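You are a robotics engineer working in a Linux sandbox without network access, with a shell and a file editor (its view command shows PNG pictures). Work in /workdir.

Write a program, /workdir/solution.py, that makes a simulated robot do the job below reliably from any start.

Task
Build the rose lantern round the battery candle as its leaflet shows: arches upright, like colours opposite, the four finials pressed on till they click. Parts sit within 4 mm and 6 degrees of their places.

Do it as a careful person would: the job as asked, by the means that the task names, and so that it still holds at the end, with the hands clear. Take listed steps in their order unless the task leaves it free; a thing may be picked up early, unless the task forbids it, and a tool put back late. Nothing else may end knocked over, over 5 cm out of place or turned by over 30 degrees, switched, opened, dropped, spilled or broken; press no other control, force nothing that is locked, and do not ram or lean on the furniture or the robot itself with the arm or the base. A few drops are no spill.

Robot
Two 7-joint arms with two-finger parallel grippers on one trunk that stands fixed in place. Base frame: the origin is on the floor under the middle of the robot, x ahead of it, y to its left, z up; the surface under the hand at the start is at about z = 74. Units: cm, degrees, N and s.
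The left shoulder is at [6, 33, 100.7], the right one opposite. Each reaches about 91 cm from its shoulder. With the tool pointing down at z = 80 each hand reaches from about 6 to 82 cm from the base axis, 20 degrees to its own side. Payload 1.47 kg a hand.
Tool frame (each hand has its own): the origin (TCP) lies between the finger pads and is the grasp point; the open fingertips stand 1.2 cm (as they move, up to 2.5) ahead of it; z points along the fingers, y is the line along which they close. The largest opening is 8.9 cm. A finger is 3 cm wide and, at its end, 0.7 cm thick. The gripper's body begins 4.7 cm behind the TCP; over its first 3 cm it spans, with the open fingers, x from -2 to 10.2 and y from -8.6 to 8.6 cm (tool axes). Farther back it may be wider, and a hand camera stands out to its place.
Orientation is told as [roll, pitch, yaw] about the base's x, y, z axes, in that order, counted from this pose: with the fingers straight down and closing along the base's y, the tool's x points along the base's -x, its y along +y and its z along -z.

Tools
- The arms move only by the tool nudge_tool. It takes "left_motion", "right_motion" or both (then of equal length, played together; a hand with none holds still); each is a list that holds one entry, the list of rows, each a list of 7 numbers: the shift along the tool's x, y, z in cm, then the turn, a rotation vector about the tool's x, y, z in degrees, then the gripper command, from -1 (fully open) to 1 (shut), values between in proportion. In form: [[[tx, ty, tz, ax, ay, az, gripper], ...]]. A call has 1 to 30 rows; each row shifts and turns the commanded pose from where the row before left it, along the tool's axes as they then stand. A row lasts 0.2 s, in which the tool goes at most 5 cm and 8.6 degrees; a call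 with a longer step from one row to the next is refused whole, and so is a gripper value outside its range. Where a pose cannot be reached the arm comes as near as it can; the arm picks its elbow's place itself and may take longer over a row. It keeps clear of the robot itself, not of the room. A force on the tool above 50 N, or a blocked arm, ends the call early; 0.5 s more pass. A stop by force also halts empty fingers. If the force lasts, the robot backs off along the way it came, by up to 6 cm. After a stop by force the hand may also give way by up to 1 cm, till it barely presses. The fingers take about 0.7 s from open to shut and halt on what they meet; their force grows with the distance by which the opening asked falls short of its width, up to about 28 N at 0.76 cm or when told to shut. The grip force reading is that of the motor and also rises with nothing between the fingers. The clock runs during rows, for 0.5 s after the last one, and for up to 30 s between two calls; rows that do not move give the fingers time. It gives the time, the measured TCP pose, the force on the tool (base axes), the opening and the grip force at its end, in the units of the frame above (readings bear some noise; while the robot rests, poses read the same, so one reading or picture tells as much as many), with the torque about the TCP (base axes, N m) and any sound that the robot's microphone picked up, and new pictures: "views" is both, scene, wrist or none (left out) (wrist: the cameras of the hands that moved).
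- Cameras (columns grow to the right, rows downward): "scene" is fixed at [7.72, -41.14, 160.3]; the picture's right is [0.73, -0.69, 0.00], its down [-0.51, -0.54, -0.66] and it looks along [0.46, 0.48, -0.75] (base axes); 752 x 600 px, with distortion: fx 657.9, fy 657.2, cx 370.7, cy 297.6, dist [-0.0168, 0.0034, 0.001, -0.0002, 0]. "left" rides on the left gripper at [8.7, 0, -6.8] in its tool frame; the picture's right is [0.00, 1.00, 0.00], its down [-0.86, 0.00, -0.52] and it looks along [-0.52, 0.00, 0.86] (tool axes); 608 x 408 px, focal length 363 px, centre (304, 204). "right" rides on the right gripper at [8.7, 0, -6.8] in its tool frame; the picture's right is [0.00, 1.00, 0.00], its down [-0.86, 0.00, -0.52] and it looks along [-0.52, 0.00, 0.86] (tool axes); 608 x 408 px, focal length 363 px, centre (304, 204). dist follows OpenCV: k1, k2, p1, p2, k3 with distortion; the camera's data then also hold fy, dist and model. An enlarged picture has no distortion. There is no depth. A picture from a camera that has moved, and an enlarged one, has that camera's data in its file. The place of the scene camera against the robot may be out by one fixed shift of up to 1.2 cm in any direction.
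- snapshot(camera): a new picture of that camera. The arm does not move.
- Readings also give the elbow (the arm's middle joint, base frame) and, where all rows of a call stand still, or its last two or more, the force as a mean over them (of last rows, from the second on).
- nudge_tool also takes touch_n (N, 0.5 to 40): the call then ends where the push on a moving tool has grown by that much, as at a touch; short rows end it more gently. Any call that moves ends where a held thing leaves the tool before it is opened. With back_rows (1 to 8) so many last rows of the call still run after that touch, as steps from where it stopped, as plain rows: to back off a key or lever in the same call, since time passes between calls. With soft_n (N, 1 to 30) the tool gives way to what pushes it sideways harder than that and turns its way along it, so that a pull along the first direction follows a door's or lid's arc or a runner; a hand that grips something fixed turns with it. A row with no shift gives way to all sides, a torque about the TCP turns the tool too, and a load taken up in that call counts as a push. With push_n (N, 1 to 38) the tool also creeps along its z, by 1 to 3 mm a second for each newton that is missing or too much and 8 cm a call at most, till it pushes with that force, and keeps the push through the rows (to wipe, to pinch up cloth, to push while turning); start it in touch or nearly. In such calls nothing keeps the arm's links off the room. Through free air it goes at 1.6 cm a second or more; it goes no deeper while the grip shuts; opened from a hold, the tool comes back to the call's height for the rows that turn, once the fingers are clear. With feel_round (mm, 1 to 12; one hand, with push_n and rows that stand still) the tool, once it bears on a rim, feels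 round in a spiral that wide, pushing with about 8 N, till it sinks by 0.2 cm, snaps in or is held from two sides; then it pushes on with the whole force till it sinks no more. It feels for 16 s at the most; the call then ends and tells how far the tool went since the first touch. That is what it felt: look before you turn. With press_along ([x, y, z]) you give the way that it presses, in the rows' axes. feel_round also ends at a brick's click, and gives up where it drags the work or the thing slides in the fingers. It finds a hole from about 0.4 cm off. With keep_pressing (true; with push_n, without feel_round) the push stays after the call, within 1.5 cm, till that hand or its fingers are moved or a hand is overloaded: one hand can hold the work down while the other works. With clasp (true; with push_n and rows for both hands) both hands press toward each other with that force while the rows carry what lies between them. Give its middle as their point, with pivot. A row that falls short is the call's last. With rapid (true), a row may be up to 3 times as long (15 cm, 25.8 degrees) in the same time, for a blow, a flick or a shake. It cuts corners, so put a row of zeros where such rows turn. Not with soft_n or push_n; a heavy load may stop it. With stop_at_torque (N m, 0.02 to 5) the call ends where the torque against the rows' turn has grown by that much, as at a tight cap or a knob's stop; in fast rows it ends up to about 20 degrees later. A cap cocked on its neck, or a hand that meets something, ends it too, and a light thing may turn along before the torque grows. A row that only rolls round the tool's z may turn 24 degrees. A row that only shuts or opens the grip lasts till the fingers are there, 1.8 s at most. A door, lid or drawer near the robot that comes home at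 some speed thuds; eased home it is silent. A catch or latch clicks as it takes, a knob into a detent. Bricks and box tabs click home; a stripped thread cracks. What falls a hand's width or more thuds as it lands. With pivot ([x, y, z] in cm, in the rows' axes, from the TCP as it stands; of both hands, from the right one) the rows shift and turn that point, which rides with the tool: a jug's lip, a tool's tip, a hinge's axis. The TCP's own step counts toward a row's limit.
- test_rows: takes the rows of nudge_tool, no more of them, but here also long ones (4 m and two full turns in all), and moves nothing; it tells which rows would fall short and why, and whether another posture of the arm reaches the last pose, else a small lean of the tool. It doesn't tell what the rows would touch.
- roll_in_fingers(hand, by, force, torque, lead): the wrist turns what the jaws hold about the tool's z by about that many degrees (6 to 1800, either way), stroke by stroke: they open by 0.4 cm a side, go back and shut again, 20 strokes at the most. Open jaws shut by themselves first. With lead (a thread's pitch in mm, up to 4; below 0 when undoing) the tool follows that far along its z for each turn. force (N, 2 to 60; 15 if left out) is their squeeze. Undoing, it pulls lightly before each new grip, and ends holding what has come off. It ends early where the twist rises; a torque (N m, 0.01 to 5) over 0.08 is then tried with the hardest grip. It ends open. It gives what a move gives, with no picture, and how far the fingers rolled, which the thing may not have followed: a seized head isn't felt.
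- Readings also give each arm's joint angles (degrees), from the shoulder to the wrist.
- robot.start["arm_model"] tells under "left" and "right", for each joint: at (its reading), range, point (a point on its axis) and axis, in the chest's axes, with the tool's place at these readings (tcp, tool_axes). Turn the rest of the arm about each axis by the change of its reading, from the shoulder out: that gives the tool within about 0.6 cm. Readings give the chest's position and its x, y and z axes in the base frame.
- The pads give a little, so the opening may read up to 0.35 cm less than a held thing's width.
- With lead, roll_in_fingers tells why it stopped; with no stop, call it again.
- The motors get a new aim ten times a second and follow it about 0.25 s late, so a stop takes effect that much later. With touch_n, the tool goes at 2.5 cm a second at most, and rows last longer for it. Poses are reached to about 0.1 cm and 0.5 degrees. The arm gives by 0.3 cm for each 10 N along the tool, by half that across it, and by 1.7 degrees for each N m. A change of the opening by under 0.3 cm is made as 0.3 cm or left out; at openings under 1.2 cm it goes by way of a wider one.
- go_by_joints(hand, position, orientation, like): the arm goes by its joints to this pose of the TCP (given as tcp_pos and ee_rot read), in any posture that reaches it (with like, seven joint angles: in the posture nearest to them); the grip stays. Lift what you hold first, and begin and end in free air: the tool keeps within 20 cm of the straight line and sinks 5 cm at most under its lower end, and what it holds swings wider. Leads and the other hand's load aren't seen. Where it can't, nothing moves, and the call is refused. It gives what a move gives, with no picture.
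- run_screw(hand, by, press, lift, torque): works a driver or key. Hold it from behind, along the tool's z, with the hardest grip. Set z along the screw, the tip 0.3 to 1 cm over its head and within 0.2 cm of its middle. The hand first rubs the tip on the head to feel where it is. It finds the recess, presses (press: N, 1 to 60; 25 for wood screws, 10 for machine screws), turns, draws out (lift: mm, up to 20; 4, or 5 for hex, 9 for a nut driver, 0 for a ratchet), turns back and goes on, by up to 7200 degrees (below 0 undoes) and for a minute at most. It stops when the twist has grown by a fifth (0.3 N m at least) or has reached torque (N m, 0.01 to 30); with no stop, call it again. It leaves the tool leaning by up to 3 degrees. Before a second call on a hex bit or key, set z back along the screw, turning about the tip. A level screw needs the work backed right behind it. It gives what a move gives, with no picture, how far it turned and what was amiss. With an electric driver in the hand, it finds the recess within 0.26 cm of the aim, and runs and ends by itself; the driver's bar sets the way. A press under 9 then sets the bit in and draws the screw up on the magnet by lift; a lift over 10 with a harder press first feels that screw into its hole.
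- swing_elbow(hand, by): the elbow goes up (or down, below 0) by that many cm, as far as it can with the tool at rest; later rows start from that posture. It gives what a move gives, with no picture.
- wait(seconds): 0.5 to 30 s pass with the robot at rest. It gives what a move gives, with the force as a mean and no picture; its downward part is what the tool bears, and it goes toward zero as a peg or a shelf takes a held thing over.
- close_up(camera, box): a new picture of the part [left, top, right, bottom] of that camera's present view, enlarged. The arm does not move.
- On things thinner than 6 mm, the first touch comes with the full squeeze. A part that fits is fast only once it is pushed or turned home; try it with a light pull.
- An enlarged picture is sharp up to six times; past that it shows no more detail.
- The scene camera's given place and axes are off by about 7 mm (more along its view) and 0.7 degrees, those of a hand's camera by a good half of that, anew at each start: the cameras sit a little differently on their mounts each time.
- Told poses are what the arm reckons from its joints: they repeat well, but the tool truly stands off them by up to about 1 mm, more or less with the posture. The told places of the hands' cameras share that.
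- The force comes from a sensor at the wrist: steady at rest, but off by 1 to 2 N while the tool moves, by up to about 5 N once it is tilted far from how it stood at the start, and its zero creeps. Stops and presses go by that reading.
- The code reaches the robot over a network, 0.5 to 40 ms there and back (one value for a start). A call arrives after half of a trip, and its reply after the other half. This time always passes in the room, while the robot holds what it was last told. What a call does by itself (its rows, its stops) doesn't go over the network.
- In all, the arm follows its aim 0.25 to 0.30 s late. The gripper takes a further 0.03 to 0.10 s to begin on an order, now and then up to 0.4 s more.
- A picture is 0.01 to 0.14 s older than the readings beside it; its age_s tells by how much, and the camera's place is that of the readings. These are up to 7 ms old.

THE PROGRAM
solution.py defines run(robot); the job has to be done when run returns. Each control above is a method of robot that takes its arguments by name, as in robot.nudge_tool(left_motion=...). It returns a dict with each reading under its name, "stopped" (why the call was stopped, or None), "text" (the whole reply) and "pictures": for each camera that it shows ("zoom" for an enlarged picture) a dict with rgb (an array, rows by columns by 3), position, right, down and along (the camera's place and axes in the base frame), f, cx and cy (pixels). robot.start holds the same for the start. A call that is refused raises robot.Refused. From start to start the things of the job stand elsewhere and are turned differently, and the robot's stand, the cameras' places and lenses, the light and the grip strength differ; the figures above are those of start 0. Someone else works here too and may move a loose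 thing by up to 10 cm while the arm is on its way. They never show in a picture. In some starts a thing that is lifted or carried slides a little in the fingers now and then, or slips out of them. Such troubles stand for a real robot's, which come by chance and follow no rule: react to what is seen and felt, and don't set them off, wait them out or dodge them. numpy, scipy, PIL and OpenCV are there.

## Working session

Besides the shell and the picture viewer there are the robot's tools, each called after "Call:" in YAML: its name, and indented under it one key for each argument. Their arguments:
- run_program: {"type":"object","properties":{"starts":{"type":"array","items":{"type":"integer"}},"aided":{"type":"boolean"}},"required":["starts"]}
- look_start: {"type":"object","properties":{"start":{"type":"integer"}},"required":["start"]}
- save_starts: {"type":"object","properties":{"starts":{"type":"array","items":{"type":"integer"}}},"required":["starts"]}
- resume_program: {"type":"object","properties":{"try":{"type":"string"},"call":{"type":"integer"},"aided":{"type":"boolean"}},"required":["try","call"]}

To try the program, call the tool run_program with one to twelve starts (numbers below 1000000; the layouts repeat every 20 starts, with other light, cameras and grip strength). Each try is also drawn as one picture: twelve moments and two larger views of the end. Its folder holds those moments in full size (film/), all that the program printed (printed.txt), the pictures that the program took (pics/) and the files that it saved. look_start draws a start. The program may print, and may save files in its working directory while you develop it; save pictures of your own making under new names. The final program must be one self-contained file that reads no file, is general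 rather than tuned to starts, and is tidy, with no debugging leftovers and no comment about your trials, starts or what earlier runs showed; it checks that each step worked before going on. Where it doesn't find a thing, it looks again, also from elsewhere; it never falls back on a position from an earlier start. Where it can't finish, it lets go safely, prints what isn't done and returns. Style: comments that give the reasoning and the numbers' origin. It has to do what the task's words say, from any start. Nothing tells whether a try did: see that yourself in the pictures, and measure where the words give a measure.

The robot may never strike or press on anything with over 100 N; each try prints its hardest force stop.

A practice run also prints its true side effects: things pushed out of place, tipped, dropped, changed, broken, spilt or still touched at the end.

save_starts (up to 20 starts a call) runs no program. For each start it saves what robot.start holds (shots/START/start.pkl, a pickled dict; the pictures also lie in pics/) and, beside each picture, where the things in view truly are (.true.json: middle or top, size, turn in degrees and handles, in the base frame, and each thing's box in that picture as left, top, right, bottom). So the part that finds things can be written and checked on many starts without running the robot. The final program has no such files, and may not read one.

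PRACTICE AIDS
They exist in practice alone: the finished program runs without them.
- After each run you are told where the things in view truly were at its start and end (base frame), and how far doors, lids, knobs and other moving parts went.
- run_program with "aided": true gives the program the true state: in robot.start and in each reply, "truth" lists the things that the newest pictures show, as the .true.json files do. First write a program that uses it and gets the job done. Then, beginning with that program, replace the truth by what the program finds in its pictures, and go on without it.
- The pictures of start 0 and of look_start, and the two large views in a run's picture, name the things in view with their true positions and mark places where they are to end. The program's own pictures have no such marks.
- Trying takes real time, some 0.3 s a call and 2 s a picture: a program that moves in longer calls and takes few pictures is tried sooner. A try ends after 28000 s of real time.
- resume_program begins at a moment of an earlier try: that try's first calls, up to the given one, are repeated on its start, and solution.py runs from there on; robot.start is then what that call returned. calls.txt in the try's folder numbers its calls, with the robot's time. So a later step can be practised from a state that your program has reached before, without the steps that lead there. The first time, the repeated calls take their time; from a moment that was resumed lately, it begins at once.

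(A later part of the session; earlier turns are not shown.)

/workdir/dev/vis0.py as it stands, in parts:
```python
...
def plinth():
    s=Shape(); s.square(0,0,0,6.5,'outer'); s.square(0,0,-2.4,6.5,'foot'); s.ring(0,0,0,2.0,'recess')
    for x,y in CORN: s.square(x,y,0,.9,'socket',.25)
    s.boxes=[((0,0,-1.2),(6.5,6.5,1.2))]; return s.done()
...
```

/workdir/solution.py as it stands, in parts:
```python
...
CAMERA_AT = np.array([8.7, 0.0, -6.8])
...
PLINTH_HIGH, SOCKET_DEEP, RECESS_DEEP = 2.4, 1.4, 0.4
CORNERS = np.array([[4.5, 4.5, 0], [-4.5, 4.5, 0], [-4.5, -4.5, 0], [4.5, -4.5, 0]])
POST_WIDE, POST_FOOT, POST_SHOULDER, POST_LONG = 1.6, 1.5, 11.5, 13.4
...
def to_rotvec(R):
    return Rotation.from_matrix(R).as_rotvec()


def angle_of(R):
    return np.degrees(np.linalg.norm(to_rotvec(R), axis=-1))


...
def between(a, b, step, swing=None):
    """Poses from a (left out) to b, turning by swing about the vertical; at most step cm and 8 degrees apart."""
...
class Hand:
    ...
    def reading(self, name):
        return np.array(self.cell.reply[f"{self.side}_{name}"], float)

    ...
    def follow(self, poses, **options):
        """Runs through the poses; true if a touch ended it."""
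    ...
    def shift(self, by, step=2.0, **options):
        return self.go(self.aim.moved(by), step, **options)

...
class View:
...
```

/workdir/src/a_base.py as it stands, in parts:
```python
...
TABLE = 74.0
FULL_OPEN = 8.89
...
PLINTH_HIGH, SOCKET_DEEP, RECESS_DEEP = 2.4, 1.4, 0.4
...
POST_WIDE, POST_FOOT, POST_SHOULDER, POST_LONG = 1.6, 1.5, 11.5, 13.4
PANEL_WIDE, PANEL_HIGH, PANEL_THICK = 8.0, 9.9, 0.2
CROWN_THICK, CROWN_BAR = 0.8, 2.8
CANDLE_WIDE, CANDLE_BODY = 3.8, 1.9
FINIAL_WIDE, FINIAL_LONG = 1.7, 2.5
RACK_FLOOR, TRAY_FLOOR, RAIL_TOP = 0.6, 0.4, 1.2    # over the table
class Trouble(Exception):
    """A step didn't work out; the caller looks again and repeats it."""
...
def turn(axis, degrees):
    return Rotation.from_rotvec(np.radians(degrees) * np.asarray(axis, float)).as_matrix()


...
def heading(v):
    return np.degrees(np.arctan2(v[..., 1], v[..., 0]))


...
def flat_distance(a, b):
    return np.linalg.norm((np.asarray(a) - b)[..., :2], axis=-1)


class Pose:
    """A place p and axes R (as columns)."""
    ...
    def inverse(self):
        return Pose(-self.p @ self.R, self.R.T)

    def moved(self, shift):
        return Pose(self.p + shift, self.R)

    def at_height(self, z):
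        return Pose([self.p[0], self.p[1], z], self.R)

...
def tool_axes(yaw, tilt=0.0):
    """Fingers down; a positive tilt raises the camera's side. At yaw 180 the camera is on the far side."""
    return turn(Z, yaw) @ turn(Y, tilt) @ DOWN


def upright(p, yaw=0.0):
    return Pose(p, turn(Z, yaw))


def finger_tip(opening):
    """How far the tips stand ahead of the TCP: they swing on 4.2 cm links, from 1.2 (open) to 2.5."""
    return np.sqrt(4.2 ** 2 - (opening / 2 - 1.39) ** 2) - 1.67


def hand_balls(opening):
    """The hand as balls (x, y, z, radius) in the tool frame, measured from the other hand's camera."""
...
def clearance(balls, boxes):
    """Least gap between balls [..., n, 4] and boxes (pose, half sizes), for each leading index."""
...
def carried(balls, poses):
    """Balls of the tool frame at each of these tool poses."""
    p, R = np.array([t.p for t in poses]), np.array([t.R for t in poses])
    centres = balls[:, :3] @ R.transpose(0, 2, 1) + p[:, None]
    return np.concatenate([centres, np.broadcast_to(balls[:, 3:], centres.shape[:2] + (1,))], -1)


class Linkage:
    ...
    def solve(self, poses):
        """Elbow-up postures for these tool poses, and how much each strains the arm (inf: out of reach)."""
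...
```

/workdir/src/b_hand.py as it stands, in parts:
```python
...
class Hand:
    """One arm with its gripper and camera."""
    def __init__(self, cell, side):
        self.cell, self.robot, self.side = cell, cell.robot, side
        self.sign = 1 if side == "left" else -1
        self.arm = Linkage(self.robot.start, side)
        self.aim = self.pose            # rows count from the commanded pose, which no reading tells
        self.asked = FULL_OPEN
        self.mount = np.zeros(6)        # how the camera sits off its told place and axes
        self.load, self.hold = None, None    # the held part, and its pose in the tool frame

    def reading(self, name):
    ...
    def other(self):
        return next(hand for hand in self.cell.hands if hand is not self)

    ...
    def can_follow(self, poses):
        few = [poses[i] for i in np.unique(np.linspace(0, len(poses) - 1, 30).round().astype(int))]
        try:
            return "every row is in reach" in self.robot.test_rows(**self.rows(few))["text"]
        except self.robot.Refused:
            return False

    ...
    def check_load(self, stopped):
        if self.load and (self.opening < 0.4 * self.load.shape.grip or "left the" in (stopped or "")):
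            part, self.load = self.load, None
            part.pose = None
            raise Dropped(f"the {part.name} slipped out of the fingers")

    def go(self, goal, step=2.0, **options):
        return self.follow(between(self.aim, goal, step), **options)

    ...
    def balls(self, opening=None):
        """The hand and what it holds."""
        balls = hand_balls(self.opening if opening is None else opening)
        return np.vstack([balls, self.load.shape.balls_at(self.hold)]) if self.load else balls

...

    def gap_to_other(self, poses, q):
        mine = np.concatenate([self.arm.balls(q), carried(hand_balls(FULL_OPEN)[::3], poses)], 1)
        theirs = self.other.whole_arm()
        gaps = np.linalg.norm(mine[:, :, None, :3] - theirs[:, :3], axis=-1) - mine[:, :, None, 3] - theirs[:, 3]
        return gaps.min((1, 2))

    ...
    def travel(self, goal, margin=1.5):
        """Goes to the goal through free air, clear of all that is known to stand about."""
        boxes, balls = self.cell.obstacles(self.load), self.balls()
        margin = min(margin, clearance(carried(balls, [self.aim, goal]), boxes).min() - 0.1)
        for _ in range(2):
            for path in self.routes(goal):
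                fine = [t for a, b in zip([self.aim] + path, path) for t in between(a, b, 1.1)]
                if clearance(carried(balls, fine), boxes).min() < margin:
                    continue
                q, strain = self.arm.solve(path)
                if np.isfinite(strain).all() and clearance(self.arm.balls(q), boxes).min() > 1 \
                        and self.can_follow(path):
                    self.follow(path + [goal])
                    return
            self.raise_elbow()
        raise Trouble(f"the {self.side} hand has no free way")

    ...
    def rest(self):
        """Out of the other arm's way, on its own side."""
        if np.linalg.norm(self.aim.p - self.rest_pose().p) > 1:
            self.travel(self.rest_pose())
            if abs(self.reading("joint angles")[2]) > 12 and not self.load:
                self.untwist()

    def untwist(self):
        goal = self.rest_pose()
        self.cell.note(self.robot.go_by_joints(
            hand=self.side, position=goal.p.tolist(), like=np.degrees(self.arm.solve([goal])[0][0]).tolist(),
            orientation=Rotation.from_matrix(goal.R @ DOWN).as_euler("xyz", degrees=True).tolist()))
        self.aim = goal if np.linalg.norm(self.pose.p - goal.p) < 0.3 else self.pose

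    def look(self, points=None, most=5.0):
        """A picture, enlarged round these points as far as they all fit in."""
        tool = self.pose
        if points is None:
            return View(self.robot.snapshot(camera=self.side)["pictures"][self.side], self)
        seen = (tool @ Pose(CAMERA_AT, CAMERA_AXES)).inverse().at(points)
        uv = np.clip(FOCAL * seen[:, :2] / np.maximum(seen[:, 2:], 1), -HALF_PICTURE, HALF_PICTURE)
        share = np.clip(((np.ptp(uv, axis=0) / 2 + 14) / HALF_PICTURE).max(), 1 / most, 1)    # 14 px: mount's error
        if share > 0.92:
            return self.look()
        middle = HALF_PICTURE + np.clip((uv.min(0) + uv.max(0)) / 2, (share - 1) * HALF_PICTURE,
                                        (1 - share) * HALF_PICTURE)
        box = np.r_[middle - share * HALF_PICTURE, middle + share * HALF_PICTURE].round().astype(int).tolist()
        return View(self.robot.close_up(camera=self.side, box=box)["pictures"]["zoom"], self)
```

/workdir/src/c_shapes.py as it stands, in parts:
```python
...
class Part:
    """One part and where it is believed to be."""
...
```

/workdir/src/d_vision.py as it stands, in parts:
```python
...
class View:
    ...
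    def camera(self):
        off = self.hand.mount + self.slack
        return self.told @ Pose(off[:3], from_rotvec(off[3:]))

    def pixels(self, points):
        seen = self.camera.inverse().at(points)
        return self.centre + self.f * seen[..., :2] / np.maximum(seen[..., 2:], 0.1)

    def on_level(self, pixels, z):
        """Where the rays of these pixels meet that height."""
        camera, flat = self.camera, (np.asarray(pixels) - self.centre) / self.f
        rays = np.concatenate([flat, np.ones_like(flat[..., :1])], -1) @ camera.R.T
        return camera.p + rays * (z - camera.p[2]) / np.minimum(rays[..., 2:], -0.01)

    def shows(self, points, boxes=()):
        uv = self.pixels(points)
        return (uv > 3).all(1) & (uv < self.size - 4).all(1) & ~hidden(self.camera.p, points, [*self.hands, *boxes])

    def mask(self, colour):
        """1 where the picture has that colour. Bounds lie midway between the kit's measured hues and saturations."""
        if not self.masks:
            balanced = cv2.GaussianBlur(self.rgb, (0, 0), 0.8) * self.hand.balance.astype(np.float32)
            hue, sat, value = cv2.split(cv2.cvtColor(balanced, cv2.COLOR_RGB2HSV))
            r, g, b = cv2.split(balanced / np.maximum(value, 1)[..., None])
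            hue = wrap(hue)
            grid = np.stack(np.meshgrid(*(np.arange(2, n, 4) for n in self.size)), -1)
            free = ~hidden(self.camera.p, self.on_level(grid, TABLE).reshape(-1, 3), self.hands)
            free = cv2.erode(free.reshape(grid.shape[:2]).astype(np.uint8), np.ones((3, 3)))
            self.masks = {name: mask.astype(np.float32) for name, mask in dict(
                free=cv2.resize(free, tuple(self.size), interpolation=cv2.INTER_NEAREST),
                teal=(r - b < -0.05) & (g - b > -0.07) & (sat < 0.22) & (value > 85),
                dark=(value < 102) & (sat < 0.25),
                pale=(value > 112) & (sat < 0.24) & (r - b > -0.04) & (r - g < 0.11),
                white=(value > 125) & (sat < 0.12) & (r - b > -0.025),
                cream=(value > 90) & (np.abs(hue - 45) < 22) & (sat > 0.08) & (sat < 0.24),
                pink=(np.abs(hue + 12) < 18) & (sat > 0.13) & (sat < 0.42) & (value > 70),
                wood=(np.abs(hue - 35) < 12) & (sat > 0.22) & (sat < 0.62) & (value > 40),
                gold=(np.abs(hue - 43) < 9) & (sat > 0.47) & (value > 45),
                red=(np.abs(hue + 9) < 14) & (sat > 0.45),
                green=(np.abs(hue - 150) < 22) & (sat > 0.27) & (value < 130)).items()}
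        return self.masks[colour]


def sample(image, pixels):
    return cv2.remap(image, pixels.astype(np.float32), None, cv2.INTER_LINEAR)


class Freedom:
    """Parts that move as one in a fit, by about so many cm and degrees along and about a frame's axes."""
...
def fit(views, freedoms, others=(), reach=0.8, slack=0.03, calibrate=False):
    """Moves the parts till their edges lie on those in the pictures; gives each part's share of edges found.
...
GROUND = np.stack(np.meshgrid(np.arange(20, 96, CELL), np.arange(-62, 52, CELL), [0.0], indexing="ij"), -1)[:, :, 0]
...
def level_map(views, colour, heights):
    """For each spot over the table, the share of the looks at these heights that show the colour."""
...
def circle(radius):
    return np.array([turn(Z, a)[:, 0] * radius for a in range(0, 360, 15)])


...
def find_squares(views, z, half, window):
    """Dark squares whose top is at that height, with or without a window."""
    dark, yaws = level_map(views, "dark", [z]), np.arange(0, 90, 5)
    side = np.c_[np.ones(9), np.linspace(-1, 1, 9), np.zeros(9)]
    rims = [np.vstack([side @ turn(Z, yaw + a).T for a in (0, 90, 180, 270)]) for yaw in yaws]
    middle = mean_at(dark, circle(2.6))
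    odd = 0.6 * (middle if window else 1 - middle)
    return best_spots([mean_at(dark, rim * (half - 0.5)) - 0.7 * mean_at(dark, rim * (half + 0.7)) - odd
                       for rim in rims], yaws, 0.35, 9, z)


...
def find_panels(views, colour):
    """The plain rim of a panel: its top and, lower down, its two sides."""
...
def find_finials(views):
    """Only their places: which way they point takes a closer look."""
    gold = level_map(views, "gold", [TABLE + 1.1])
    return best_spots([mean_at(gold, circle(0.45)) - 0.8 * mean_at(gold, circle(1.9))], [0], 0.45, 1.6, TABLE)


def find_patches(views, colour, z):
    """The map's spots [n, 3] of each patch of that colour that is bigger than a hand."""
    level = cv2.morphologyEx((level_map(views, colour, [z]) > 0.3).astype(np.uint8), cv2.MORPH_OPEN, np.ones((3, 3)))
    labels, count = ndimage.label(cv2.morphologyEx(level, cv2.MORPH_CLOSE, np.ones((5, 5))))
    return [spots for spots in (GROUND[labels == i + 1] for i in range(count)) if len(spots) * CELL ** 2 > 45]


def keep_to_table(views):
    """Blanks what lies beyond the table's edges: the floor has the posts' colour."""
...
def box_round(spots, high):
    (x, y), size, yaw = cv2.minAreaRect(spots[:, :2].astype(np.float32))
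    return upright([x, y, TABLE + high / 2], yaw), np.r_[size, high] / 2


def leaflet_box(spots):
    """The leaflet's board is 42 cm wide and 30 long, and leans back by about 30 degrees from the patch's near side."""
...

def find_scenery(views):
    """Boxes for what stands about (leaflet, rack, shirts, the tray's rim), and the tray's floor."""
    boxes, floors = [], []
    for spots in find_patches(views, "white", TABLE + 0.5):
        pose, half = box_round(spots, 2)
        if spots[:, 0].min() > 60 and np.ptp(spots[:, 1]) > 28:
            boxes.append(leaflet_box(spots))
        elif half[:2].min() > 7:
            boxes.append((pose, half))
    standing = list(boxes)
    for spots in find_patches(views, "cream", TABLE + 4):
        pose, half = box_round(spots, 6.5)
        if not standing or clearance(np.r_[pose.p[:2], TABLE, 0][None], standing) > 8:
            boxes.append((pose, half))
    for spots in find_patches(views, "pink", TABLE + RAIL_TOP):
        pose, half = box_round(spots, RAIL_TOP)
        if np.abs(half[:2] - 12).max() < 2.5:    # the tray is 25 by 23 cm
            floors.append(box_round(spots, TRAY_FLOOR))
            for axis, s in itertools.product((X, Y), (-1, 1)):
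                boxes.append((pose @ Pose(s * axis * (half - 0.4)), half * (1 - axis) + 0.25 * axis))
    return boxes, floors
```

View /workdir/tmp/a.png

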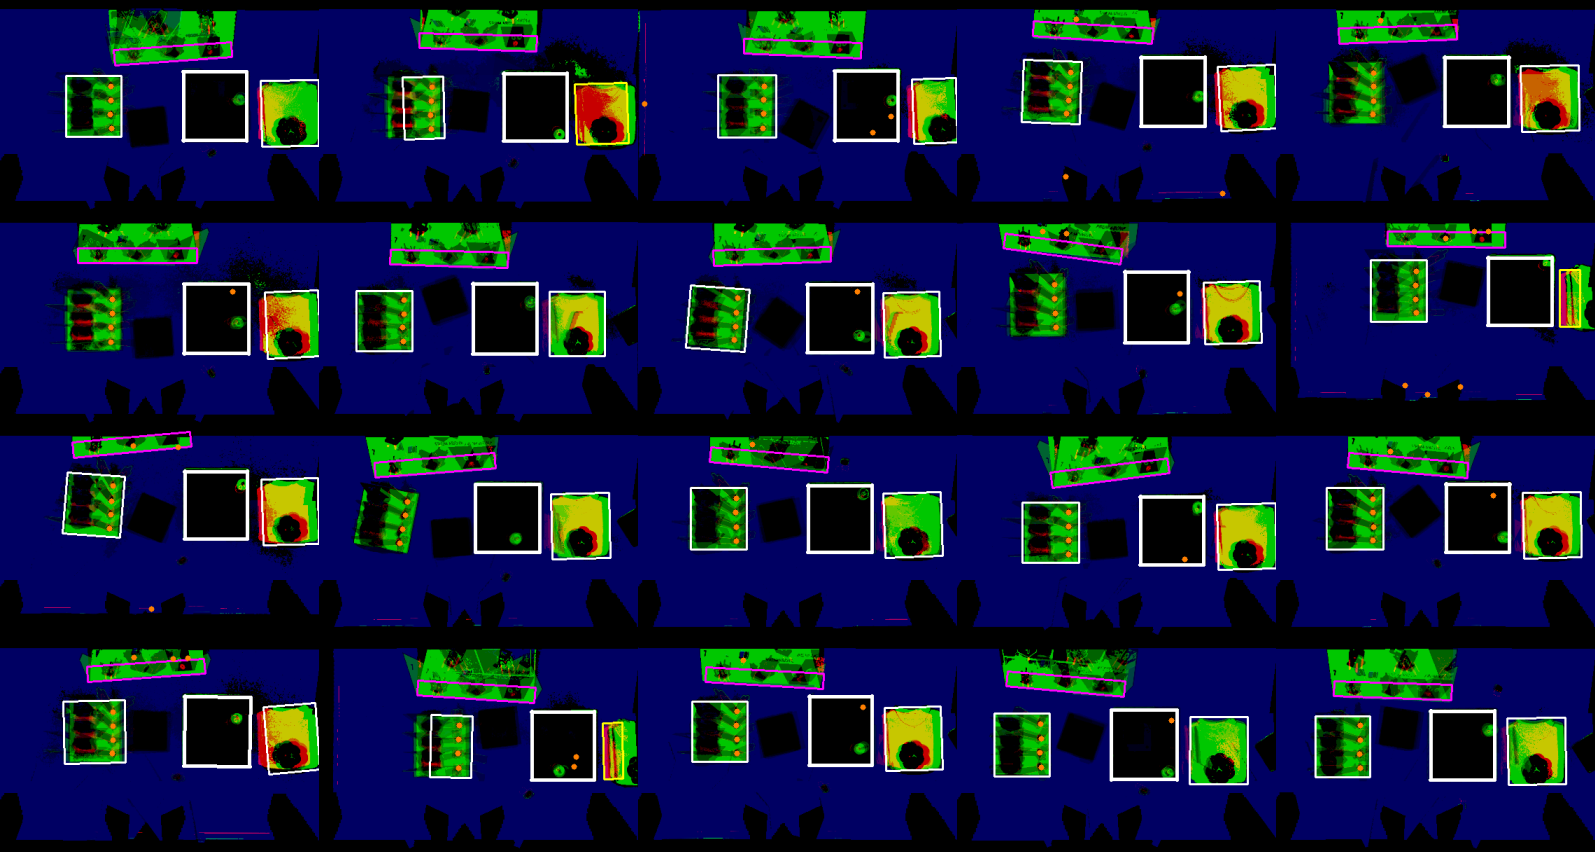

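```bash
cd /workdir && python - <<'E'
s=open('src/d_vision.py').read()
s=s.replace("""                white=(value > 125) & (sat < 0.12) & (r - b > -0.025),
                cream=(value > 90) & (np.abs(hue - 45) < 22) & (sat > 0.08) & (sat < 0.24),
""","""                white=(value > 115) & (sat < 0.24) & (r - b > -0.02) & (r - g < 0.11),
""")
s=s[:s.index("def find_scenery")]+'''def find_scenery(views, rack_at):
    """Boxes for what stands about (leaflet, rack, shirts, the tray's rim), and for the tray's floor."""
    boxes, floors = [], []
    for spots in find_patches(views, "white", TABLE + 0.5):
        if spots[:, 0].min() > 60 and np.ptp(spots[:, 1]) > 28:
            boxes.append(leaflet_box(spots))
        else:
            boxes.append(box_round(spots, 2 if flat_distance(spots.mean(0), rack_at) < 15 else 6.5))
    for spots in find_patches(views, "pink", TABLE + RAIL_TOP):
        pose, half = box_round(spots, RAIL_TOP)
        if np.abs(half[:2] - 12).max() < 2.5:    # the tray is 25 by 23 cm
            floors.append(box_round(spots, TRAY_FLOOR))
            for axis, s in itertools.product((X, Y), (-1, 1)):
                boxes.append((pose @ Pose(s * axis * (half - 0.4)), half * (1 - axis) + 0.25 * axis))
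    return boxes, floors


def lying(shape, ground):
    """A long part on its side, its middle over the ground pose, pointing along that pose's x."""
    low, high = shape.corners().min(0), shape.corners().max(0)
    return ground @ Pose([-high[2] / 2, 0, -low[0]], turn(Y, 90))


def finial_pose(view, near, floor):
    """The finial nearest to that spot, standing or lying, whichever outline covers its gold best; or None."""
    scale = view.f / np.linalg.norm(near - view.camera.p)
    grain = min(16 / scale, 1)    # 16 px a cm are enough here
    gold = cv2.resize(view.mask("gold") * view.mask("free"), None, fx=grain, fy=grain, interpolation=cv2.INTER_AREA)
    gold = ndimage.binary_fill_holes(cv2.morphologyEx(gold, cv2.MORPH_CLOSE, np.ones((5, 5))) > 0.5)
    labels, count = ndimage.label(gold)
    blobs = [(np.argwhere(labels == i + 1)[:, ::-1].mean(0), labels == i + 1) for i in range(count)]
    blobs = [(view.on_level((at + 0.5) / grain - 0.5, floor + 0.9), at, blob) for at, blob in blobs
             if blob.sum() > 1.2 * (scale * grain) ** 2]
    if not blobs:
        return None
    spot, at, blob = min(blobs, key=lambda entry: flat_distance(entry[0], near))
    rings = np.array([circle(r) + z * Z for r, z in FINIAL.lathes[0]])
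    best = (0.7, None)
    for pose in [upright(spot - 0.9 * Z)] + [lying(FINIAL, upright(spot - 0.9 * Z, yaw)) for yaw in range(0, 360, 10)]:
        for _ in range(2):    # the second time with the outline's middle on the blob's
            outline, uv = np.zeros(blob.shape, np.uint8), (view.pixels(pose.at(rings)) + 0.5) * grain - 0.5
            for pair in np.concatenate([uv[:-1], uv[1:]], 1):
                cv2.fillConvexPoly(outline, cv2.convexHull(np.rint(16 * pair).astype(np.int32)), 1, cv2.LINE_8, 4)
            middle = np.argwhere(outline)[:, ::-1].mean(0) if outline.any() else at
            pose = pose.moved(spot - view.on_level((middle + 0.5) / grain - 0.5, spot[2]))
        overlap = (blob & (outline > 0)).sum() / (blob | (outline > 0)).sum()
        best = max(best, (overlap, pose), key=lambda entry: entry[0])
    return best[1]
'''
open('src/d_vision.py','w').write(s)

s=open('src/b_hand.py').read()
s=s.replace("""        self.load, self.hold = None, None    # the held part, and its pose in the tool frame
""","""        self.balance = np.ones(3)       # gains that undo the camera's colour cast
        self.load, self.hold, self.held = None, None, None    # the held part, its pose in the tool frame, its grip
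""")
s=s.replace("self.opening < 0.4 * self.load.shape.grip","self.opening < 0.4 * self.held.width")
s=s.replace("""            part, self.load = self.load, None
            part.pose = None
""","""            part, self.load = self.load, None
""")
s=s.replace('''    def gap_to_other(self, poses, q):
        mine = np.concatenate([self.arm.balls(q), carried(hand_balls(FULL_OPEN)[::3], poses)], 1)''','''    def gap_to_other(self, poses, q):
        mine = np.concatenate([self.arm.balls(q), carried(self.balls(), poses)], 1)''')
s=s.replace("""        boxes, balls = self.cell.obstacles(self.load), self.balls()
""","""        boxes, balls = self.cell.obstacles(), self.balls()
""")
s=s.replace("""                if np.isfinite(strain).all() and clearance(self.arm.balls(q), boxes).min() > 1 \\
                        and self.can_follow(path):""","""                if np.isfinite(strain).all() and clearance(self.arm.balls(q), boxes).min() > 1 \\
                        and self.gap_to_other(path, q).min() > 2 and self.can_follow(path):""")
s=s.replace("""["pictures"][self.side], self)""","""["pictures"][self.side], self, self.cell.hands)""")
s=s.replace("""["pictures"]["zoom"], self)""","""["pictures"]["zoom"], self, self.cell.hands)""")
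open('src/b_hand.py','w').write(s)
E
cat > src/e_grips.py <<'E'


# ---------------------------------------------------------------- grips

class Grip:
    """A way to hold a part: the tool's pose in the part's frame, the width held, and how unwelcome it is."""

    def __init__(self, pose, width, cost):
        self.pose, self.width, self.cost = pose, width, cost
        self.opening = width + 1.6    # 8 mm to spare on either side
        self.balls = hand_balls(self.opening)
        self.balls[:, 3] += 0.6 * (self.balls[:, 2] < -3.5)    # only the fingers may come really close to things


def high_grip(at, tilt, width):
    """The middle of the pads, 0.8 cm ahead of the TCP, on a point. Tilting buys reach and costs view."""
    R = tool_axes(0, tilt)
    return Grip(Pose(at - 0.8 * R[:, 2], R), width, (tilt / 32) ** 2)


def low_grip(at, tilt, width, yaw=0, frame=Pose(0 * Z)):
    """The pads' lowest edge or corner on a point. A pad is 3.2 cm wide, its corners are rounded by 0.45."""
    R = tool_axes(yaw, tilt)
    corner = np.array([-1.15 if tilt >= 0 else 1.15, 0, finger_tip(width + 1.6) - 0.45])
    aside = turn(Z, yaw) @ X * -corner[0] * max(1 - abs(tilt) / 50, 0)    # a pad that lies flat is centred
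    return Grip(frame @ Pose(at + 0.45 * Z + aside - R @ corner, R), width, (tilt / 32) ** 2)


def make_grips():
    standing = {
        CANDLE: [low_grip(0.7 * Z, tilt, CANDLE_WIDE) for tilt in (0, 20, 35)],    # above the recess's rim
        POST: [high_grip((POST_SHOULDER - 1.5) * Z, tilt, POST_WIDE) for tilt in (0, 15, 27, 36)],
        # A tilted hand holds a panel toward its camera's side, to stay off the post behind it.
        RED: [high_grip(np.array([-tilt / 45, 0, PANEL_HIGH - 0.7]), tilt, PANEL_THICK) for tilt in (0, 18, 33, 46)],
        CROWN: [low_grip(np.array([0, s * (6 - CROWN_BAR / 2), 0.05]), tilt, CROWN_BAR)
                for tilt in (0, 15, 30) for s in (-1, 1)],
        FINIAL: [low_grip(0.55 * Z, tilt, FINIAL_WIDE) for tilt in (0, 16, 30)]}
    standing[GREEN] = standing[RED]
    ground = lying(FINIAL, Pose(0 * Z)).inverse()
    # To carry a lying finial: by its sides or, where only that is in reach, by its ends.
    carrying = {FINIAL: [low_grip(0.25 * Z, tilt, FINIAL_LONG if yaw % 180 else FINIAL_WIDE, yaw, ground)
                         for yaw in (0, 90, 180, 270) for tilt in (0, 22, 42)]}
    for grip in carrying[FINIAL]:
        grip.cost += 2.0 * (grip.width == FINIAL_LONG)
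    # To stand it up: the tool swings from 60 degrees on one side to 30 on the other, as far as the table lets it.
    raising = {FINIAL: [low_grip(np.array([0.25, 0, 0.15]), 60, FINIAL_WIDE, 0, ground)]}
    return standing, carrying, raising


STANDING_GRIPS, CARRYING_GRIPS, RAISING_GRIPS = make_grips()


def stands(pose):
    return pose.R[2, 2] > 0.8


def alike(shape, pose):
    """The poses in which the part looks the same."""
    return [pose @ upright(0 * Z, a) for a in shape.turns] if stands(pose) else [pose]


def backed_off(tool, by):
    return tool @ Pose(-by * Z)


def effort(hand, tools, balls, rise, boxes):
    """What it costs to work at each tool pose, come to it from behind and lift from it (inf: can't be done)."""
    lifted = [tool.moved(rise * Z) for tool in tools]
    poses = tools + [backed_off(tool, 4.5) for tool in tools] + lifted
    q, strain = hand.arm.solve(poses)
    gap = np.minimum(clearance(carried(balls, poses), boxes), clearance(hand.arm.balls(q), boxes) - 1)
    cost = strain + np.where(gap > 0.1, 0.3 / np.maximum(gap, 0.1), np.inf) + (q[:, 6] / 2.5) ** 2
    return cost.reshape(3, -1).max(0)
E
cat > src/f_cell.py <<'E'


# ---------------------------------------------------------------- what stands where

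KIT = {CANDLE: 1, POST: 4, RED: 2, GREEN: 2, CROWN: 1, FINIAL: 4}
TABLE_BOX = (Pose([60, 0, TABLE - 10.6]), np.array([42, 120, 10.0]))    # 6 mm low: fingertips work close to it
SHELF_BOX = (Pose([100, 0, 140]), np.array([22, 120, 20.0]))
UNSEEN = [(Pose([60, 0, TABLE]), np.array([42, 120, 17.0])), (Pose([95, 0, TABLE]), np.array([15, 120, 28.0]))]


class Cell:
    """The robot and what it knows of the table."""

    def __init__(self, robot):
        self.robot, self.reply = robot, robot.start
        self.hands = []
        self.hands += [Hand(self, "left"), Hand(self, "right")]
        self.scenery, self.floors, self.bare = UNSEEN, [], None
        self.plinth, self.rack_at = None, None
        self.loose, self.mounted = [], {}    # mounted: each part's place in the plinth's frame

    def note(self, reply):
        self.reply = reply
        return reply

    def lantern(self):
        return [self.plinth, *self.mounted] if self.plinth else []

    def standing(self):
        return self.lantern() + self.loose

    def obstacles(self, but=None):
        return [TABLE_BOX, SHELF_BOX, *self.scenery,
                *(box for part in self.standing() if part is not but for box in part.boxes())]

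    def floor_at(self, p):
        inside = clearance(np.r_[p[:2], TABLE + 0.2, 0][None], self.floors) < 0
        return TABLE + TRAY_FLOOR * inside

    def lantern_freedom(self, shift=0.2, swing=1.0):
        return Freedom(self.lantern(), [shift, shift, 0.08], [0.15, 0.15, swing])

    def begin(self):
        """Both hands go up, back from the leaflet, and into the posture that the plans assume."""
        for hand in self.hands:
            hand.go(hand.aim.at_height(max(hand.aim.p[2], 104)), 3)
            hand.go(Pose([min(hand.aim.p[0], 40), hand.aim.p[1], 106], hand.aim.R), 3)
        for hand in sorted(self.hands, key=lambda hand: -abs(hand.aim.p[1])):
            hand.untwist()

    def look_round(self, round_):
        """Three pictures from each empty hand, 40 cm over the table; from other places in each round."""
        views, (dx, dy) = [], [(0, 0), (2, 5), (-2, -6), (3, -3)][round_ % 4]
        strip = GROUND[(np.abs(GROUND[..., 0] - 38) < 6) & (np.abs(GROUND[..., 1]) < 30)][::7] + TABLE * Z
        for hand in self.hands:
            if hand.load:
                continue
            hand.other.rest()
            hand.grip(FULL_OPEN)
            own = []
            for x, y, yaw, tilt in ((51, 3, -25, 33), (58, 25, 0, 40), (46, 29, 0, 27)):
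                hand.travel(Pose([x + dx, (y + dy) * hand.sign, 104], tool_axes(180 + yaw * hand.sign, tilt)))
                own.append(hand.look())
            # The strip along the table's near edge is mostly bare: its colour tells the camera's cast and gain.
            table = [sample(view.rgb, view.pixels(strip)[None])[0][view.shows(strip)] for view in own]
            hand.balance = np.array([135, 150, 150]) / np.median(np.vstack(table), 0)
            views += own
        keep_to_table(views)
        return views

    def calibrate(self, hand):
        """Finds how the camera sits on its mount: only the right answer shows the plinth in one place from all sides."""
        hand.other.rest()
        p, views = self.plinth.pose.p, []
        outward = heading(p - hand.arm.shoulder)
        for yaw, tilt, away in ((0, 35, 17), (75, 12, 12), (115, 25, 19), (-115, 25, 19), (-75, 12, 12), (0, 5, 11)):
            # Nearest to the wished view among those in reach and clear of things; the plinth shows between the fingers.
            choices = [(more + 2 * far, Pose(p - (away + far) * R[:, 2] - 2 * R[:, 0], R))
                       for more in (0, 10, 20, 30) for far in (0, 3, 6, 10)
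                       for R in [tool_axes(outward + 180 + yaw * (1 - more / 50), tilt + more * (tilt < 30))]]
            tools = [tool for _, tool in choices]
            cost = effort(hand, tools, hand.balls() + [0, 0, 0, 1.5], 0, self.obstacles()) + [c / 10 for c, _ in choices]
            if np.isfinite(cost.min()):
                hand.travel(tools[cost.argmin()])
                views.append(hand.look(self.plinth.corners()))
        poses = []
        for view in views:    # each on its own first, since the mount may be out by more than the edges' spacing
            part = Part(PLINTH, self.plinth.pose)
            if fit([view], [Freedom([part], [0.6, 0.6, 0.2], [0.4, 0.4, 2])], self.loose, reach=1.5)[part] < 0.5:
                raise Trouble("the plinth isn't where it was")
            poses.append(part.pose)
        # In each view, mount and plinth together must account for the offset seen.
        A = np.vstack([np.hstack([view.camera.R, -np.eye(3)]) for view in views])
        b = np.concatenate([self.plinth.pose.p - pose.p for pose in poses])
        x = np.linalg.solve(A.T @ A + np.diag([0.02] * 3 + [0.001, 0.001, 0.5]), A.T @ b)
        hand.mount[:3] += x[:3]
        self.plinth.pose = upright(self.plinth.pose.p + x[3:], poses[0].yaw)
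        share = fit(views, [self.lantern_freedom()], self.loose, reach=0.3, calibrate=True)[self.plinth]
        if len(views) < 3 or share < 0.7:
            raise Trouble(f"the {hand.side} camera's views of the plinth don't agree")

    def verified(self, views, parts, shift, swing):
        """Fits parts that move as one in the three views that show them best; gives the first one's share."""
        corners = parts[0].corners()
        best = sorted(views, key=lambda v: flat_distance(v.camera.p, corners.mean(0)) / 60 - v.shows(corners).mean())[:3]
        for view in best:
            view.slack[:] = 0
        others = [part for part in self.standing() if part.shape is not parts[0].shape or part in self.mounted]
        shares = fit(best, [Freedom(parts, shift, swing)], others, reach=1.2, slack=0.08)
        return np.mean(list(shares.values()))

    def find_plinth(self, views):
        """By the plinth's top or, once that is covered, by the crown's; what is mounted tells which way round."""
        crown = [slot for part, slot in self.mounted.items() if part.shape is CROWN]
        top = TABLE + PLINTH_HIGH
        poses = find_squares(views, top + crown[0].p[2] + CROWN_THICK, 6, True) if crown \
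            else find_squares(views, top, 6.5, None if self.mounted else False)
        before, best = self.plinth, (0.4, None)
        self.plinth = None
        for pose in poses[:3]:
            for turned in alike(PLINTH, pose.at_height(top)) if self.mounted else [pose]:
                parts = [Part(PLINTH, turned)] + [Part(part.shape, turned @ slot) for part, slot in self.mounted.items()]
                share = self.verified(views, parts, [0.5, 0.5, 0.05], [0.1, 0.1, 3])
                if before:
                    share += 0.03 * np.cos(np.radians(turned.yaw - before.pose.yaw))
                best = max(best, (share, parts[0].pose), key=lambda entry: entry[0])
        self.plinth = before
        if best[1] is None:
            raise Trouble("the plinth isn't to be seen")
        self.plinth = before or Part(PLINTH, None)
        self.plinth.pose = best[1]
        for part, slot in self.mounted.items():
            part.pose = best[1] @ slot

    def missing(self, shape):
        used = [*self.mounted, *(hand.load for hand in self.hands if hand.load)]
        return KIT[shape] - sum(part.shape is shape for part in used)

    def find_loose(self, views):
        """Of each kind, the likeliest parts that aren't yet mounted or held."""
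        finders = {POST: (find_posts, [0.7, 0.7, 12], 0.55),
                   RED: (lambda views: find_panels(views, "red"), [2, 0.5, 3], 0.45),
                   GREEN: (lambda views: find_panels(views, "green"), [2, 0.5, 3], 0.45),
                   CROWN: (lambda views: [pose.moved(-CROWN_THICK * Z) for pose in
                                          find_squares(views, TABLE + RAIL_TOP + CROWN_THICK, 6, True)], [0.5, 0.5, 3], 0.55),
                   CANDLE: (find_candles, [0.3, 0.3, 1], 0.55)}
        self.loose = []
        for shape, (finder, swing, least) in finders.items():
            found = []
            for pose in finder(views) if self.missing(shape) else ():
                if self.in_the_open(pose.p, shape):
                    part = Part(shape, pose)
                    found.append((self.verified(views, [part], [0.4, 0.4, 0.15], swing), part))
            found.sort(key=lambda entry: -entry[0])
            self.loose += [part for share, part in found[:self.missing(shape)] if share > least]
            if shape is GREEN:
                racked = [part.pose.p for part in self.loose]
                self.rack_at = np.mean(racked, 0) if racked else self.rack_at
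                self.scenery, self.floors = find_scenery(views, self.rack_at)
        flames = [part.pose.p for part in self.standing() if part.shape is CANDLE]
        spots = [pose.p for pose in find_finials(views)
                 if self.in_the_open(pose.p, FINIAL) and all(flat_distance(pose.p, p) > 2 for p in flames)]
        self.loose += [Part(FINIAL, upright(np.r_[p[:2], self.floor_at(p)])) for p in spots[:self.missing(FINIAL)]]

    def in_the_open(self, p, shape):
        """Not a mounted part, nor a picture on the leaflet or the rose on the shirt."""
        if self.mounted and np.abs(self.plinth.pose.inverse().at(p)[:2]).max() < 6.5:
            return False
        tall = [(pose, half) for pose, half in self.scenery if half[2] > 3 and self.scenery is not UNSEEN]
        return all(clearance(np.r_[p[:2], z, 0][None], tall) > 0 for z in TABLE + np.arange(1, 26, 3))

    def survey(self, round_=0):
        views = self.look_round(round_)
        self.find_plinth(views)
        self.find_loose(views)
        self.bare = level_map(views, "teal", [TABLE])
        return views
E
sed -i 's/    odd = 0.6 \* (middle if window else 1 - middle)/    odd = 0 if window is None else 0.6 * (middle if window else 1 - middle)/; s/"""Dark squares whose top is at that height, with or without a window."""/"""Dark squares whose top is at that height, with a window, without one, or either (None)."""/' src/d_vision.py
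```

```text
(no output)
```

```bash
cd /workdir && cat > src/g_job.py <<'E'


# ---------------------------------------------------------------- the job

SHOULDER = POST_SHOULDER - SOCKET_DEEP    # the crown's seat, over the plinth's top
SIDES = [turn(Z, a) for a in (0, 90, 180, 270)]
PLACES = {CANDLE: [Pose(-RECESS_DEEP * Z)],
          POST: [Pose(corner - SOCKET_DEEP * Z) for corner in CORNERS],
          RED: [Pose(R @ (4.5 * Y), R) for R in SIDES],
          GREEN: [Pose(R @ (4.5 * Y), R) for R in SIDES],
          CROWN: [Pose(SHOULDER * Z)],
          FINIAL: [Pose(corner + (SHOULDER + CROWN_THICK) * Z) for corner in CORNERS]}
PIN = POST_LONG - POST_SHOULDER
# How far over its seat a part meets the opening that it has to find.
MOUTH = {CANDLE: RECESS_DEEP, POST: SOCKET_DEEP, RED: SHOULDER, GREEN: SHOULDER, CROWN: PIN, FINIAL: PIN - CROWN_THICK}
PANELS = (RED, GREEN)


class Builder(Cell):
    """Takes the parts and sets them in."""

    def open_places(self, shape):
        taken = [slot.p for part, slot in self.mounted.items() if part.shape is shape or {part.shape, shape} == {*PANELS}]
        places = [slot for slot in PLACES[shape] if all(flat_distance(slot.p, p) > 1 for p in taken)]
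        if shape is RED and taken:    # like colours opposite
            places = [slot for slot in places if flat_distance(slot.p, -taken[0]) < 1]
        return places

    def seats(self, shape):
        return [pose for slot in self.open_places(shape) for pose in alike(shape, slot)]

    @staticmethod
    def hover(shape):
        return MOUTH[shape] + (PIN + 0.4 if shape in PANELS else 0.9)

    def choose(self, parts, grips, targets, rise, extra=0.0):
        """The easiest hand, part and grip with which one of the targets can be served: (cost, hand, part, pose, grip)."""
        options = [(np.inf, None, None, None, None)]
        for hand, grip in itertools.product(self.hands, grips):
            here = []
            for part in parts:
                poses = alike(part.shape, part.pose)
                cost = effort(hand, [pose @ grip.pose for pose in poses], grip.balls, 5, self.obstacles(part))
                here.append((cost.min(), part, poses[cost.argmin()]))
            cost, part, pose = min(here, key=lambda entry: entry[0])
            if np.isfinite(cost):
                there = effort(hand, [t @ grip.pose for t in targets], grip.balls, rise, self.obstacles(part)) + extra
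                options.append((cost + there.min() + grip.cost, hand, part, pose, grip))
        return min(options, key=lambda entry: entry[0])

    def pick(self, hand, part, pose, grip):
        """Looks once more from just short of the part, takes it and lifts it."""
        part.pose = pose
        hand.other.rest()
        hand.grip(grip.opening)
        back = max(finger_tip(grip.opening) - grip.pose.inverse().at(part.shape.corners())[:, 2].min() + 1.3, 4)
        for _ in range(3):
            hand.travel(backed_off(part.pose @ grip.pose, back))
            before = part.pose
            share = fit([hand.look(part.corners())], [self.resting(part)], self.standing())[part]
            if share < 0.5:
                raise Trouble(f"the {part.name} isn't where it was seen")
            if np.linalg.norm(part.pose.p - before.p) < 0.4 and angle_of(part.pose.R.T @ before.R) < 6:
                break
        tool = part.pose @ grip.pose
        if hand.follow(between(hand.aim, backed_off(tool, back - 1), 0.4)
                       + between(backed_off(tool, back - 1), tool, 0.4), touch_n=7):
            hand.go(backed_off(tool, back))
            raise Trouble(f"the fingers met something on their way to the {part.name}")
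        hand.grip(0)
        if not max(grip.width - 0.4, 0.08) < hand.opening < grip.width + 0.3:
            hand.grip(grip.opening)
            hand.go(backed_off(tool, back))
            raise Trouble(f"the fingers didn't get the {part.name}")
        self.loose.remove(part)
        hand.load, hand.hold, hand.held = part, grip.pose.inverse(), grip
        if hand.shift(2.6 * Z, 0.5, touch_n=12):
            raise Trouble(f"the {part.name} is caught on something")

    @staticmethod
    def resting(part):
        """A part at rest keeps its height and stands or lies level; only in the rack it leans a little."""
        lean = 1.5 if part.shape in (POST, *PANELS) else 0.4
        yaw = 0.01 if part.shape in (CANDLE, FINIAL) and stands(part.pose) else 5
        frame = part.pose if stands(part.pose) else Pose(part.middle)
        return Freedom([part], [0.3, 0.3, 0.06], [lean, 0.4 if part.shape in PANELS else lean, yaw], frame)

    @staticmethod
    def in_hand(hand):
        """The pads fix a part across them; along them it may have slid or turned."""
        hand.load.pose = hand.pose @ hand.hold
        roll = 1.5 if hand.load.shape in (CROWN, CANDLE, FINIAL) else 0.4
        return Freedom([hand.load], [0.25, 0.04, 0.25], [roll, 3, 0.5], hand.pose @ Pose(Z))

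    def observe(self, hand, points):
        """The other hand's picture of a held panel's face: its own camera sees only its edge."""
        other, panel, target = hand.other, hand.load.pose, points.mean(0)
        tools, costs = [], []
        for bearing, slope, away in itertools.product(range(0, 360, 15), (38, 50, 60), (25, 32, 40)):
            R = tool_axes(bearing + 180, slope - 69)    # the target shows 10 degrees above the picture's middle
            eye = target + away * turn(Z, bearing) @ turn(Y, -slope) @ X
            facing = abs(turn(Z, bearing)[:, 0] @ panel.R[:, 1])
            if facing > 0.4:
                tools.append(Pose(eye - R @ CAMERA_AT, R))
                costs.append(4 * (1 - facing) + slope / 30 + away / 15)
        cost = effort(other, tools, other.balls() + [0, 0, 0, 1.6], 1, self.obstacles()) + costs
        cost[other.gap_to_other(tools, other.arm.solve(tools)[0]) < 6] = np.inf
        for i in np.argsort(cost)[:6]:
            try:
                if np.isfinite(cost[i]):
                    return other.travel(tools[i])
            except Trouble:
                continue
        raise Trouble("there is no place to watch the panel from")

    def line_up(self, hand, seat):
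        """Measures the held part against the lantern in the same pictures and corrects, till they agree."""
        part, shape = hand.load, hand.load.shape
        for _ in range(4):
            free = self.in_hand(hand)
            mouth = self.plinth.pose.at(np.vstack([CORNERS * 1.25, CORNERS * 1.25 + [0, 0, PIN]]) + seat.p[2] * Z + MOUTH[shape] * Z)
            points = np.vstack([part.corners(), mouth])
            views = [hand.look(points)]
            if shape in PANELS:
                if _ == 0:
                    self.observe(hand, points)
                views.append(hand.other.look(points))
            shares = fit(views, [self.lantern_freedom(), free], self.loose, slack=[0.04, 0.15][:len(views)])
            if np.mean([shares[p] for p in self.lantern()]) < 0.35:
                raise Trouble("the lantern isn't where it was seen")
            if shares[part] < 0.4:
                raise Trouble(f"the {part.name} can't be made out in the fingers")
            hand.hold = hand.pose.inverse() @ part.pose
            goal = self.plinth.pose @ seat @ hand.hold.inverse()
            over = goal.moved(self.hover(shape) * Z)
            if np.linalg.norm(over.p - hand.pose.p) < 0.3 and angle_of(over.R.T @ hand.pose.R) < 1:
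                break
            hand.go(over, 0.5)
        return goal

    def lower(self, hand, goal, mouth):
        """Lowers the part till it touches, slowly where it may; gives its height over the seat."""
        hand.go(goal.moved((mouth + 0.5) * Z), 0.3)
        for height, step in ((max(mouth - 0.5, 0.3), 0.07), (0.3, 0.3), (-0.6, 0.06)):
            if hand.go(goal.moved(height * Z), step, touch_n=5):
                break
            trace(hand, goal)
        trace(hand, goal)
        return hand.pose.p[2] - goal.p[2]

    def release(self, hand):
        part, grip = hand.load, hand.held
        part.pose, hand.load = hand.pose @ hand.hold, None
        hand.grip(grip.opening)
        back = max(finger_tip(grip.opening) - hand.hold.at(part.shape.corners())[:, 2].min() + 1.3, 4)
        hand.go(backed_off(hand.aim, back), 1.0)
        return part

    def mount(self, hand):
        shape = hand.load.shape
        seats = self.seats(shape)
        cost = effort(hand, [self.plinth.pose @ seat @ hand.hold.inverse() for seat in seats], hand.held.balls,
                      self.hover(shape), self.obstacles())
        if not np.isfinite(cost.min()):
            raise Trouble(f"no place for the {hand.load.name} is in reach")
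        seat = seats[cost.argmin()]
        hand.other.rest()
        hand.travel((self.plinth.pose @ seat @ hand.hold.inverse()).moved(self.hover(shape) * Z))
        for _ in range(3):
            goal = self.line_up(hand, seat)
            if self.lower(hand, goal, MOUTH[shape]) < 0.4:
                break
            hand.go(goal.moved(self.hover(shape) * Z), 0.5)
        else:
            raise Trouble(f"the {hand.load.name} doesn't go in")
        part = self.release(hand)
        part.pose = self.plinth.pose @ seat
        share = fit([hand.look(self.plinth.corners())],
                    [self.lantern_freedom(), Freedom([part], [0.1, 0.1, 0.15], [1, 1, 1.5])], self.loose)[part]
        self.mounted[part] = self.plinth.pose.inverse() @ part.pose
        off = seat.inverse() @ self.mounted[part]
        print('   mounted', part.name, 'share %.2f' % share, off.p.round(2), np.degrees(to_rotvec(off.R)).round(1))

    def add(self, shape):
        hand = next((hand for hand in self.hands if hand.load), None)
        if not hand:
            parts = [part for part in self.loose if part.shape is shape]
            if not parts:
                raise Trouble(f"no {NAMES[shape]} is to be seen")
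            cost, hand, *how = self.choose(parts, STANDING_GRIPS[shape],
                                           [self.plinth.pose @ seat for seat in self.seats(shape)], self.hover(shape))
            if not hand:
                raise Trouble(f"no {NAMES[shape]} can be reached")
            self.pick(hand, *how)
        self.mount(hand)

    def prepare(self):
        self.begin()
        views = self.look_round(0)
        self.find_plinth(views)
        self.find_loose(views)
        for hand in reversed(self.hands):
            self.calibrate(hand)
        self.find_loose(views)
        self.bare = level_map(views, "teal", [TABLE])


def run(robot):
    job = Builder(robot)
    job.prepare()
    for shape in (CANDLE, POST, POST, POST, POST):
        job.add(shape)
    for hand in job.hands:
        hand.rest()
E
cat > dev/hook.py <<'E'


# ======== DEV ONLY ========
import pickle as _pk, traceback as _tb, base64 as _b64, zlib as _zl, time as _time
_N=[0]
class _Rec:
    def __init__(s,r):
        s._r=r; s.start=dict(r.start); s.Refused=r.Refused
        if _STATE: s.start['arm_model']=_STATE['arm_model']; _N[0]=_STATE['call']
    def __getattr__(s,n):
        def f(**kw):
            _N[0]+=1
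            try: o=getattr(s._r,n)(**kw)
            except s._r.Refused as e:
                print('   [%d] REFUSED'%_N[0],n,e); raise
            if n=='test_rows' and 'every row' not in o['text']: print('   [%d] test:'%_N[0],o['text'][:160].replace('\n',' | '))
            extra={a:b for a,b in o.items() if not a.startswith(('left_','right_','chest','time_s','text','pictures','truth','stopped','every row','left joints','right joints'))}
            if n not in('test_rows','snapshot','close_up') and (o['stopped'] or extra): print('   [%d] t=%s'%(_N[0],o.get('time_s')),n,o['stopped'],extra)
            return o
        return f
def trace(hand,goal):
    print('   [%d] at'%_N[0],(hand.pose.p-goal.p).round(2),'rot',np.degrees(to_rotvec(hand.pose.R@goal.R.T)).round(1),'F',hand.reading('ft_force'),'w',hand.opening)
_vi=View.__init__
def _vinit(s,*a):
    _vi(s,*a); s.n=_N[0]
View.__init__=_vinit
_fit=fit; _FITS=[]
def _pp(p): return (p.p.copy(),p.R.copy())
def fit(views,freedoms,others=(),**kw):
    parts=[p for f in freedoms for p in f.parts]; before={p:p.pose for p in parts}
    rec=dict(n=_N[0],kw=kw,views=[dict(n=v.n,side=v.hand.side,mount=v.hand.mount.copy(),balance=v.hand.balance,slack=v.slack.copy(),hands=[(_pp(p),h) for p,h in v.hands]) for v in views],
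        free=[dict(parts=[(p.name,_pp(p.pose)) for p in f.parts],frame=_pp(f.frame),sigma=f.sigma) for f in freedoms],others=[(p.name,_pp(p.pose)) for p in others if p not in parts])
    out=_fit(views,freedoms,others,**kw)
    if not _QUIET[0] or kw.get('calibrate'):
        _FITS.append(rec)
        print('   [%d] fit'%_N[0],' | '.join('%s %s %s %s'%(f.parts[0].name,'/'.join('%d'%(100*out[p]) for p in f.parts),f.moved[:3].round(2),np.degrees(f.moved[3:]).round(1)) for f in freedoms))
    return out
_QUIET=[0]
def _wrap(cls,name,quiet=False,before=None,after=None):
    f=getattr(cls,name)
    def g(s,*a,**k):
        if before: before(s,*a)
        _QUIET[0]+=quiet
        try: r=f(s,*a,**k)
        except Trouble as e:
            if not hasattr(e,'said'): e.said=1; print('   [%d] trouble in %s: %s'%(_N[0],name,e))
            raise
        finally: _QUIET[0]-=quiet
        if after: after(s,r,*a)
        return r
    setattr(cls,name,g)
def _ps(p): return '%s(%.1f,%.1f,%.1f|%d)'%(p.name,*p.pose.p,p.pose.yaw)
def _save(s,*a):
    st=dict(call=_N[0],arm_model=s.robot.start['arm_model'],hands=[dict(aim=_pp(h.aim),asked=h.asked,mount=h.mount,balance=h.balance) for h in s.hands],scenery=[(_pp(p),h) for p,h in s.scenery],floors=[(_pp(p),h) for p,h in s.floors],
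      bare=(s.bare*255).astype(np.uint8),plinth=_pp(s.plinth.pose),rack_at=s.rack_at,loose=[(p.name,_pp(p.pose)) for p in s.loose],mounted=[(p.name,_pp(p.pose),_pp(t)) for p,t in s.mounted.items()])
    if not any(h.load for h in s.hands): _STATES[_N[0]]=_b64.b64encode(_zl.compress(_pk.dumps(st)))
    print('== [%d] t=%s add %s'%(_N[0],s.reply.get('time_s'),NAMES[a[0]]))
_STATES={}
def _restore(s):
    st=_STATE; by={v:k for k,v in NAMES.items()}
    for h,d in zip(s.hands,st['hands']): h.aim=Pose(*d['aim']); h.asked=d['asked']; h.mount=d['mount']; h.balance=d['balance']
    s.scenery=[(Pose(*p),h) for p,h in st['scenery']]; s.floors=[(Pose(*p),h) for p,h in st['floors']]; s.bare=st['bare']/np.float32(255)
    s.plinth=Part(PLINTH,Pose(*st['plinth'])); s.rack_at=st['rack_at']; s.loose=[Part(by[n],Pose(*p)) for n,p in st['loose']]
    s.mounted={Part(by[n],Pose(*p)):Pose(*t) for n,p,t in st['mounted']}
_wrap(Cell,'find_loose',True,after=lambda s,r,*a:print('   [%d] found'%_N[0],_ps(s.plinth),' '.join(_ps(p) for p in s.loose)))
_wrap(Cell,'find_plinth',True)
_wrap(Cell,'calibrate',True,after=lambda s,r,h:print('   mount',h.side,h.mount[:3].round(2),np.degrees(h.mount[3:]).round(2),s.plinth.pose.p.round(2)))
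_wrap(Builder,'add',before=_save)
_wrap(Builder,'pick',before=lambda s,h,p,pose,g:print('   pick',h.side,_ps(p),'tool yaw %d tilt %d'%((pose@g.pose).yaw,np.degrees(np.arcsin((pose@g.pose).R[2,0])))))
_wrap(Builder,'mount')
_STATE=None
#STATE
if _STATE: Builder.prepare=_restore
_run=run
def run(robot):
    np.set_printoptions(suppress=True,linewidth=200)
    t0=_time.process_time()
    try: _run(_Rec(robot))
    except Exception: print(_tb.format_exc())
    finally:
        print('cpu %.0f s'%(_time.process_time()-t0))
        with open('rec.pkl','wb') as f: _pk.dump(dict(fits=_FITS,states=_STATES),f)
E
cat > dev/mk.py <<'E'
"""mk.py [final | RUN CALL]: builds solution.py"""
import sys,glob,pickle
s=''.join(open(f).read() for f in sorted(glob.glob('/workdir/src/[a-g]_*.py')))
if sys.argv[1:]!=['final']:
    h=open('/workdir/dev/hook.py').read()
    if len(sys.argv)>2:
        st=pickle.load(open('/workdir/runs/%s/rec.pkl'%sys.argv[1],'rb'))['states'][int(sys.argv[2])]
        h=h.replace('#STATE','_STATE=_pk.loads(_zl.decompress(_b64.b64decode(%r)))'%st)
    s+=h
open('/workdir/solution.py','w').write(s); compile(s,'s','exec')
E
python dev/mk.py
```

```text
(no output)
```

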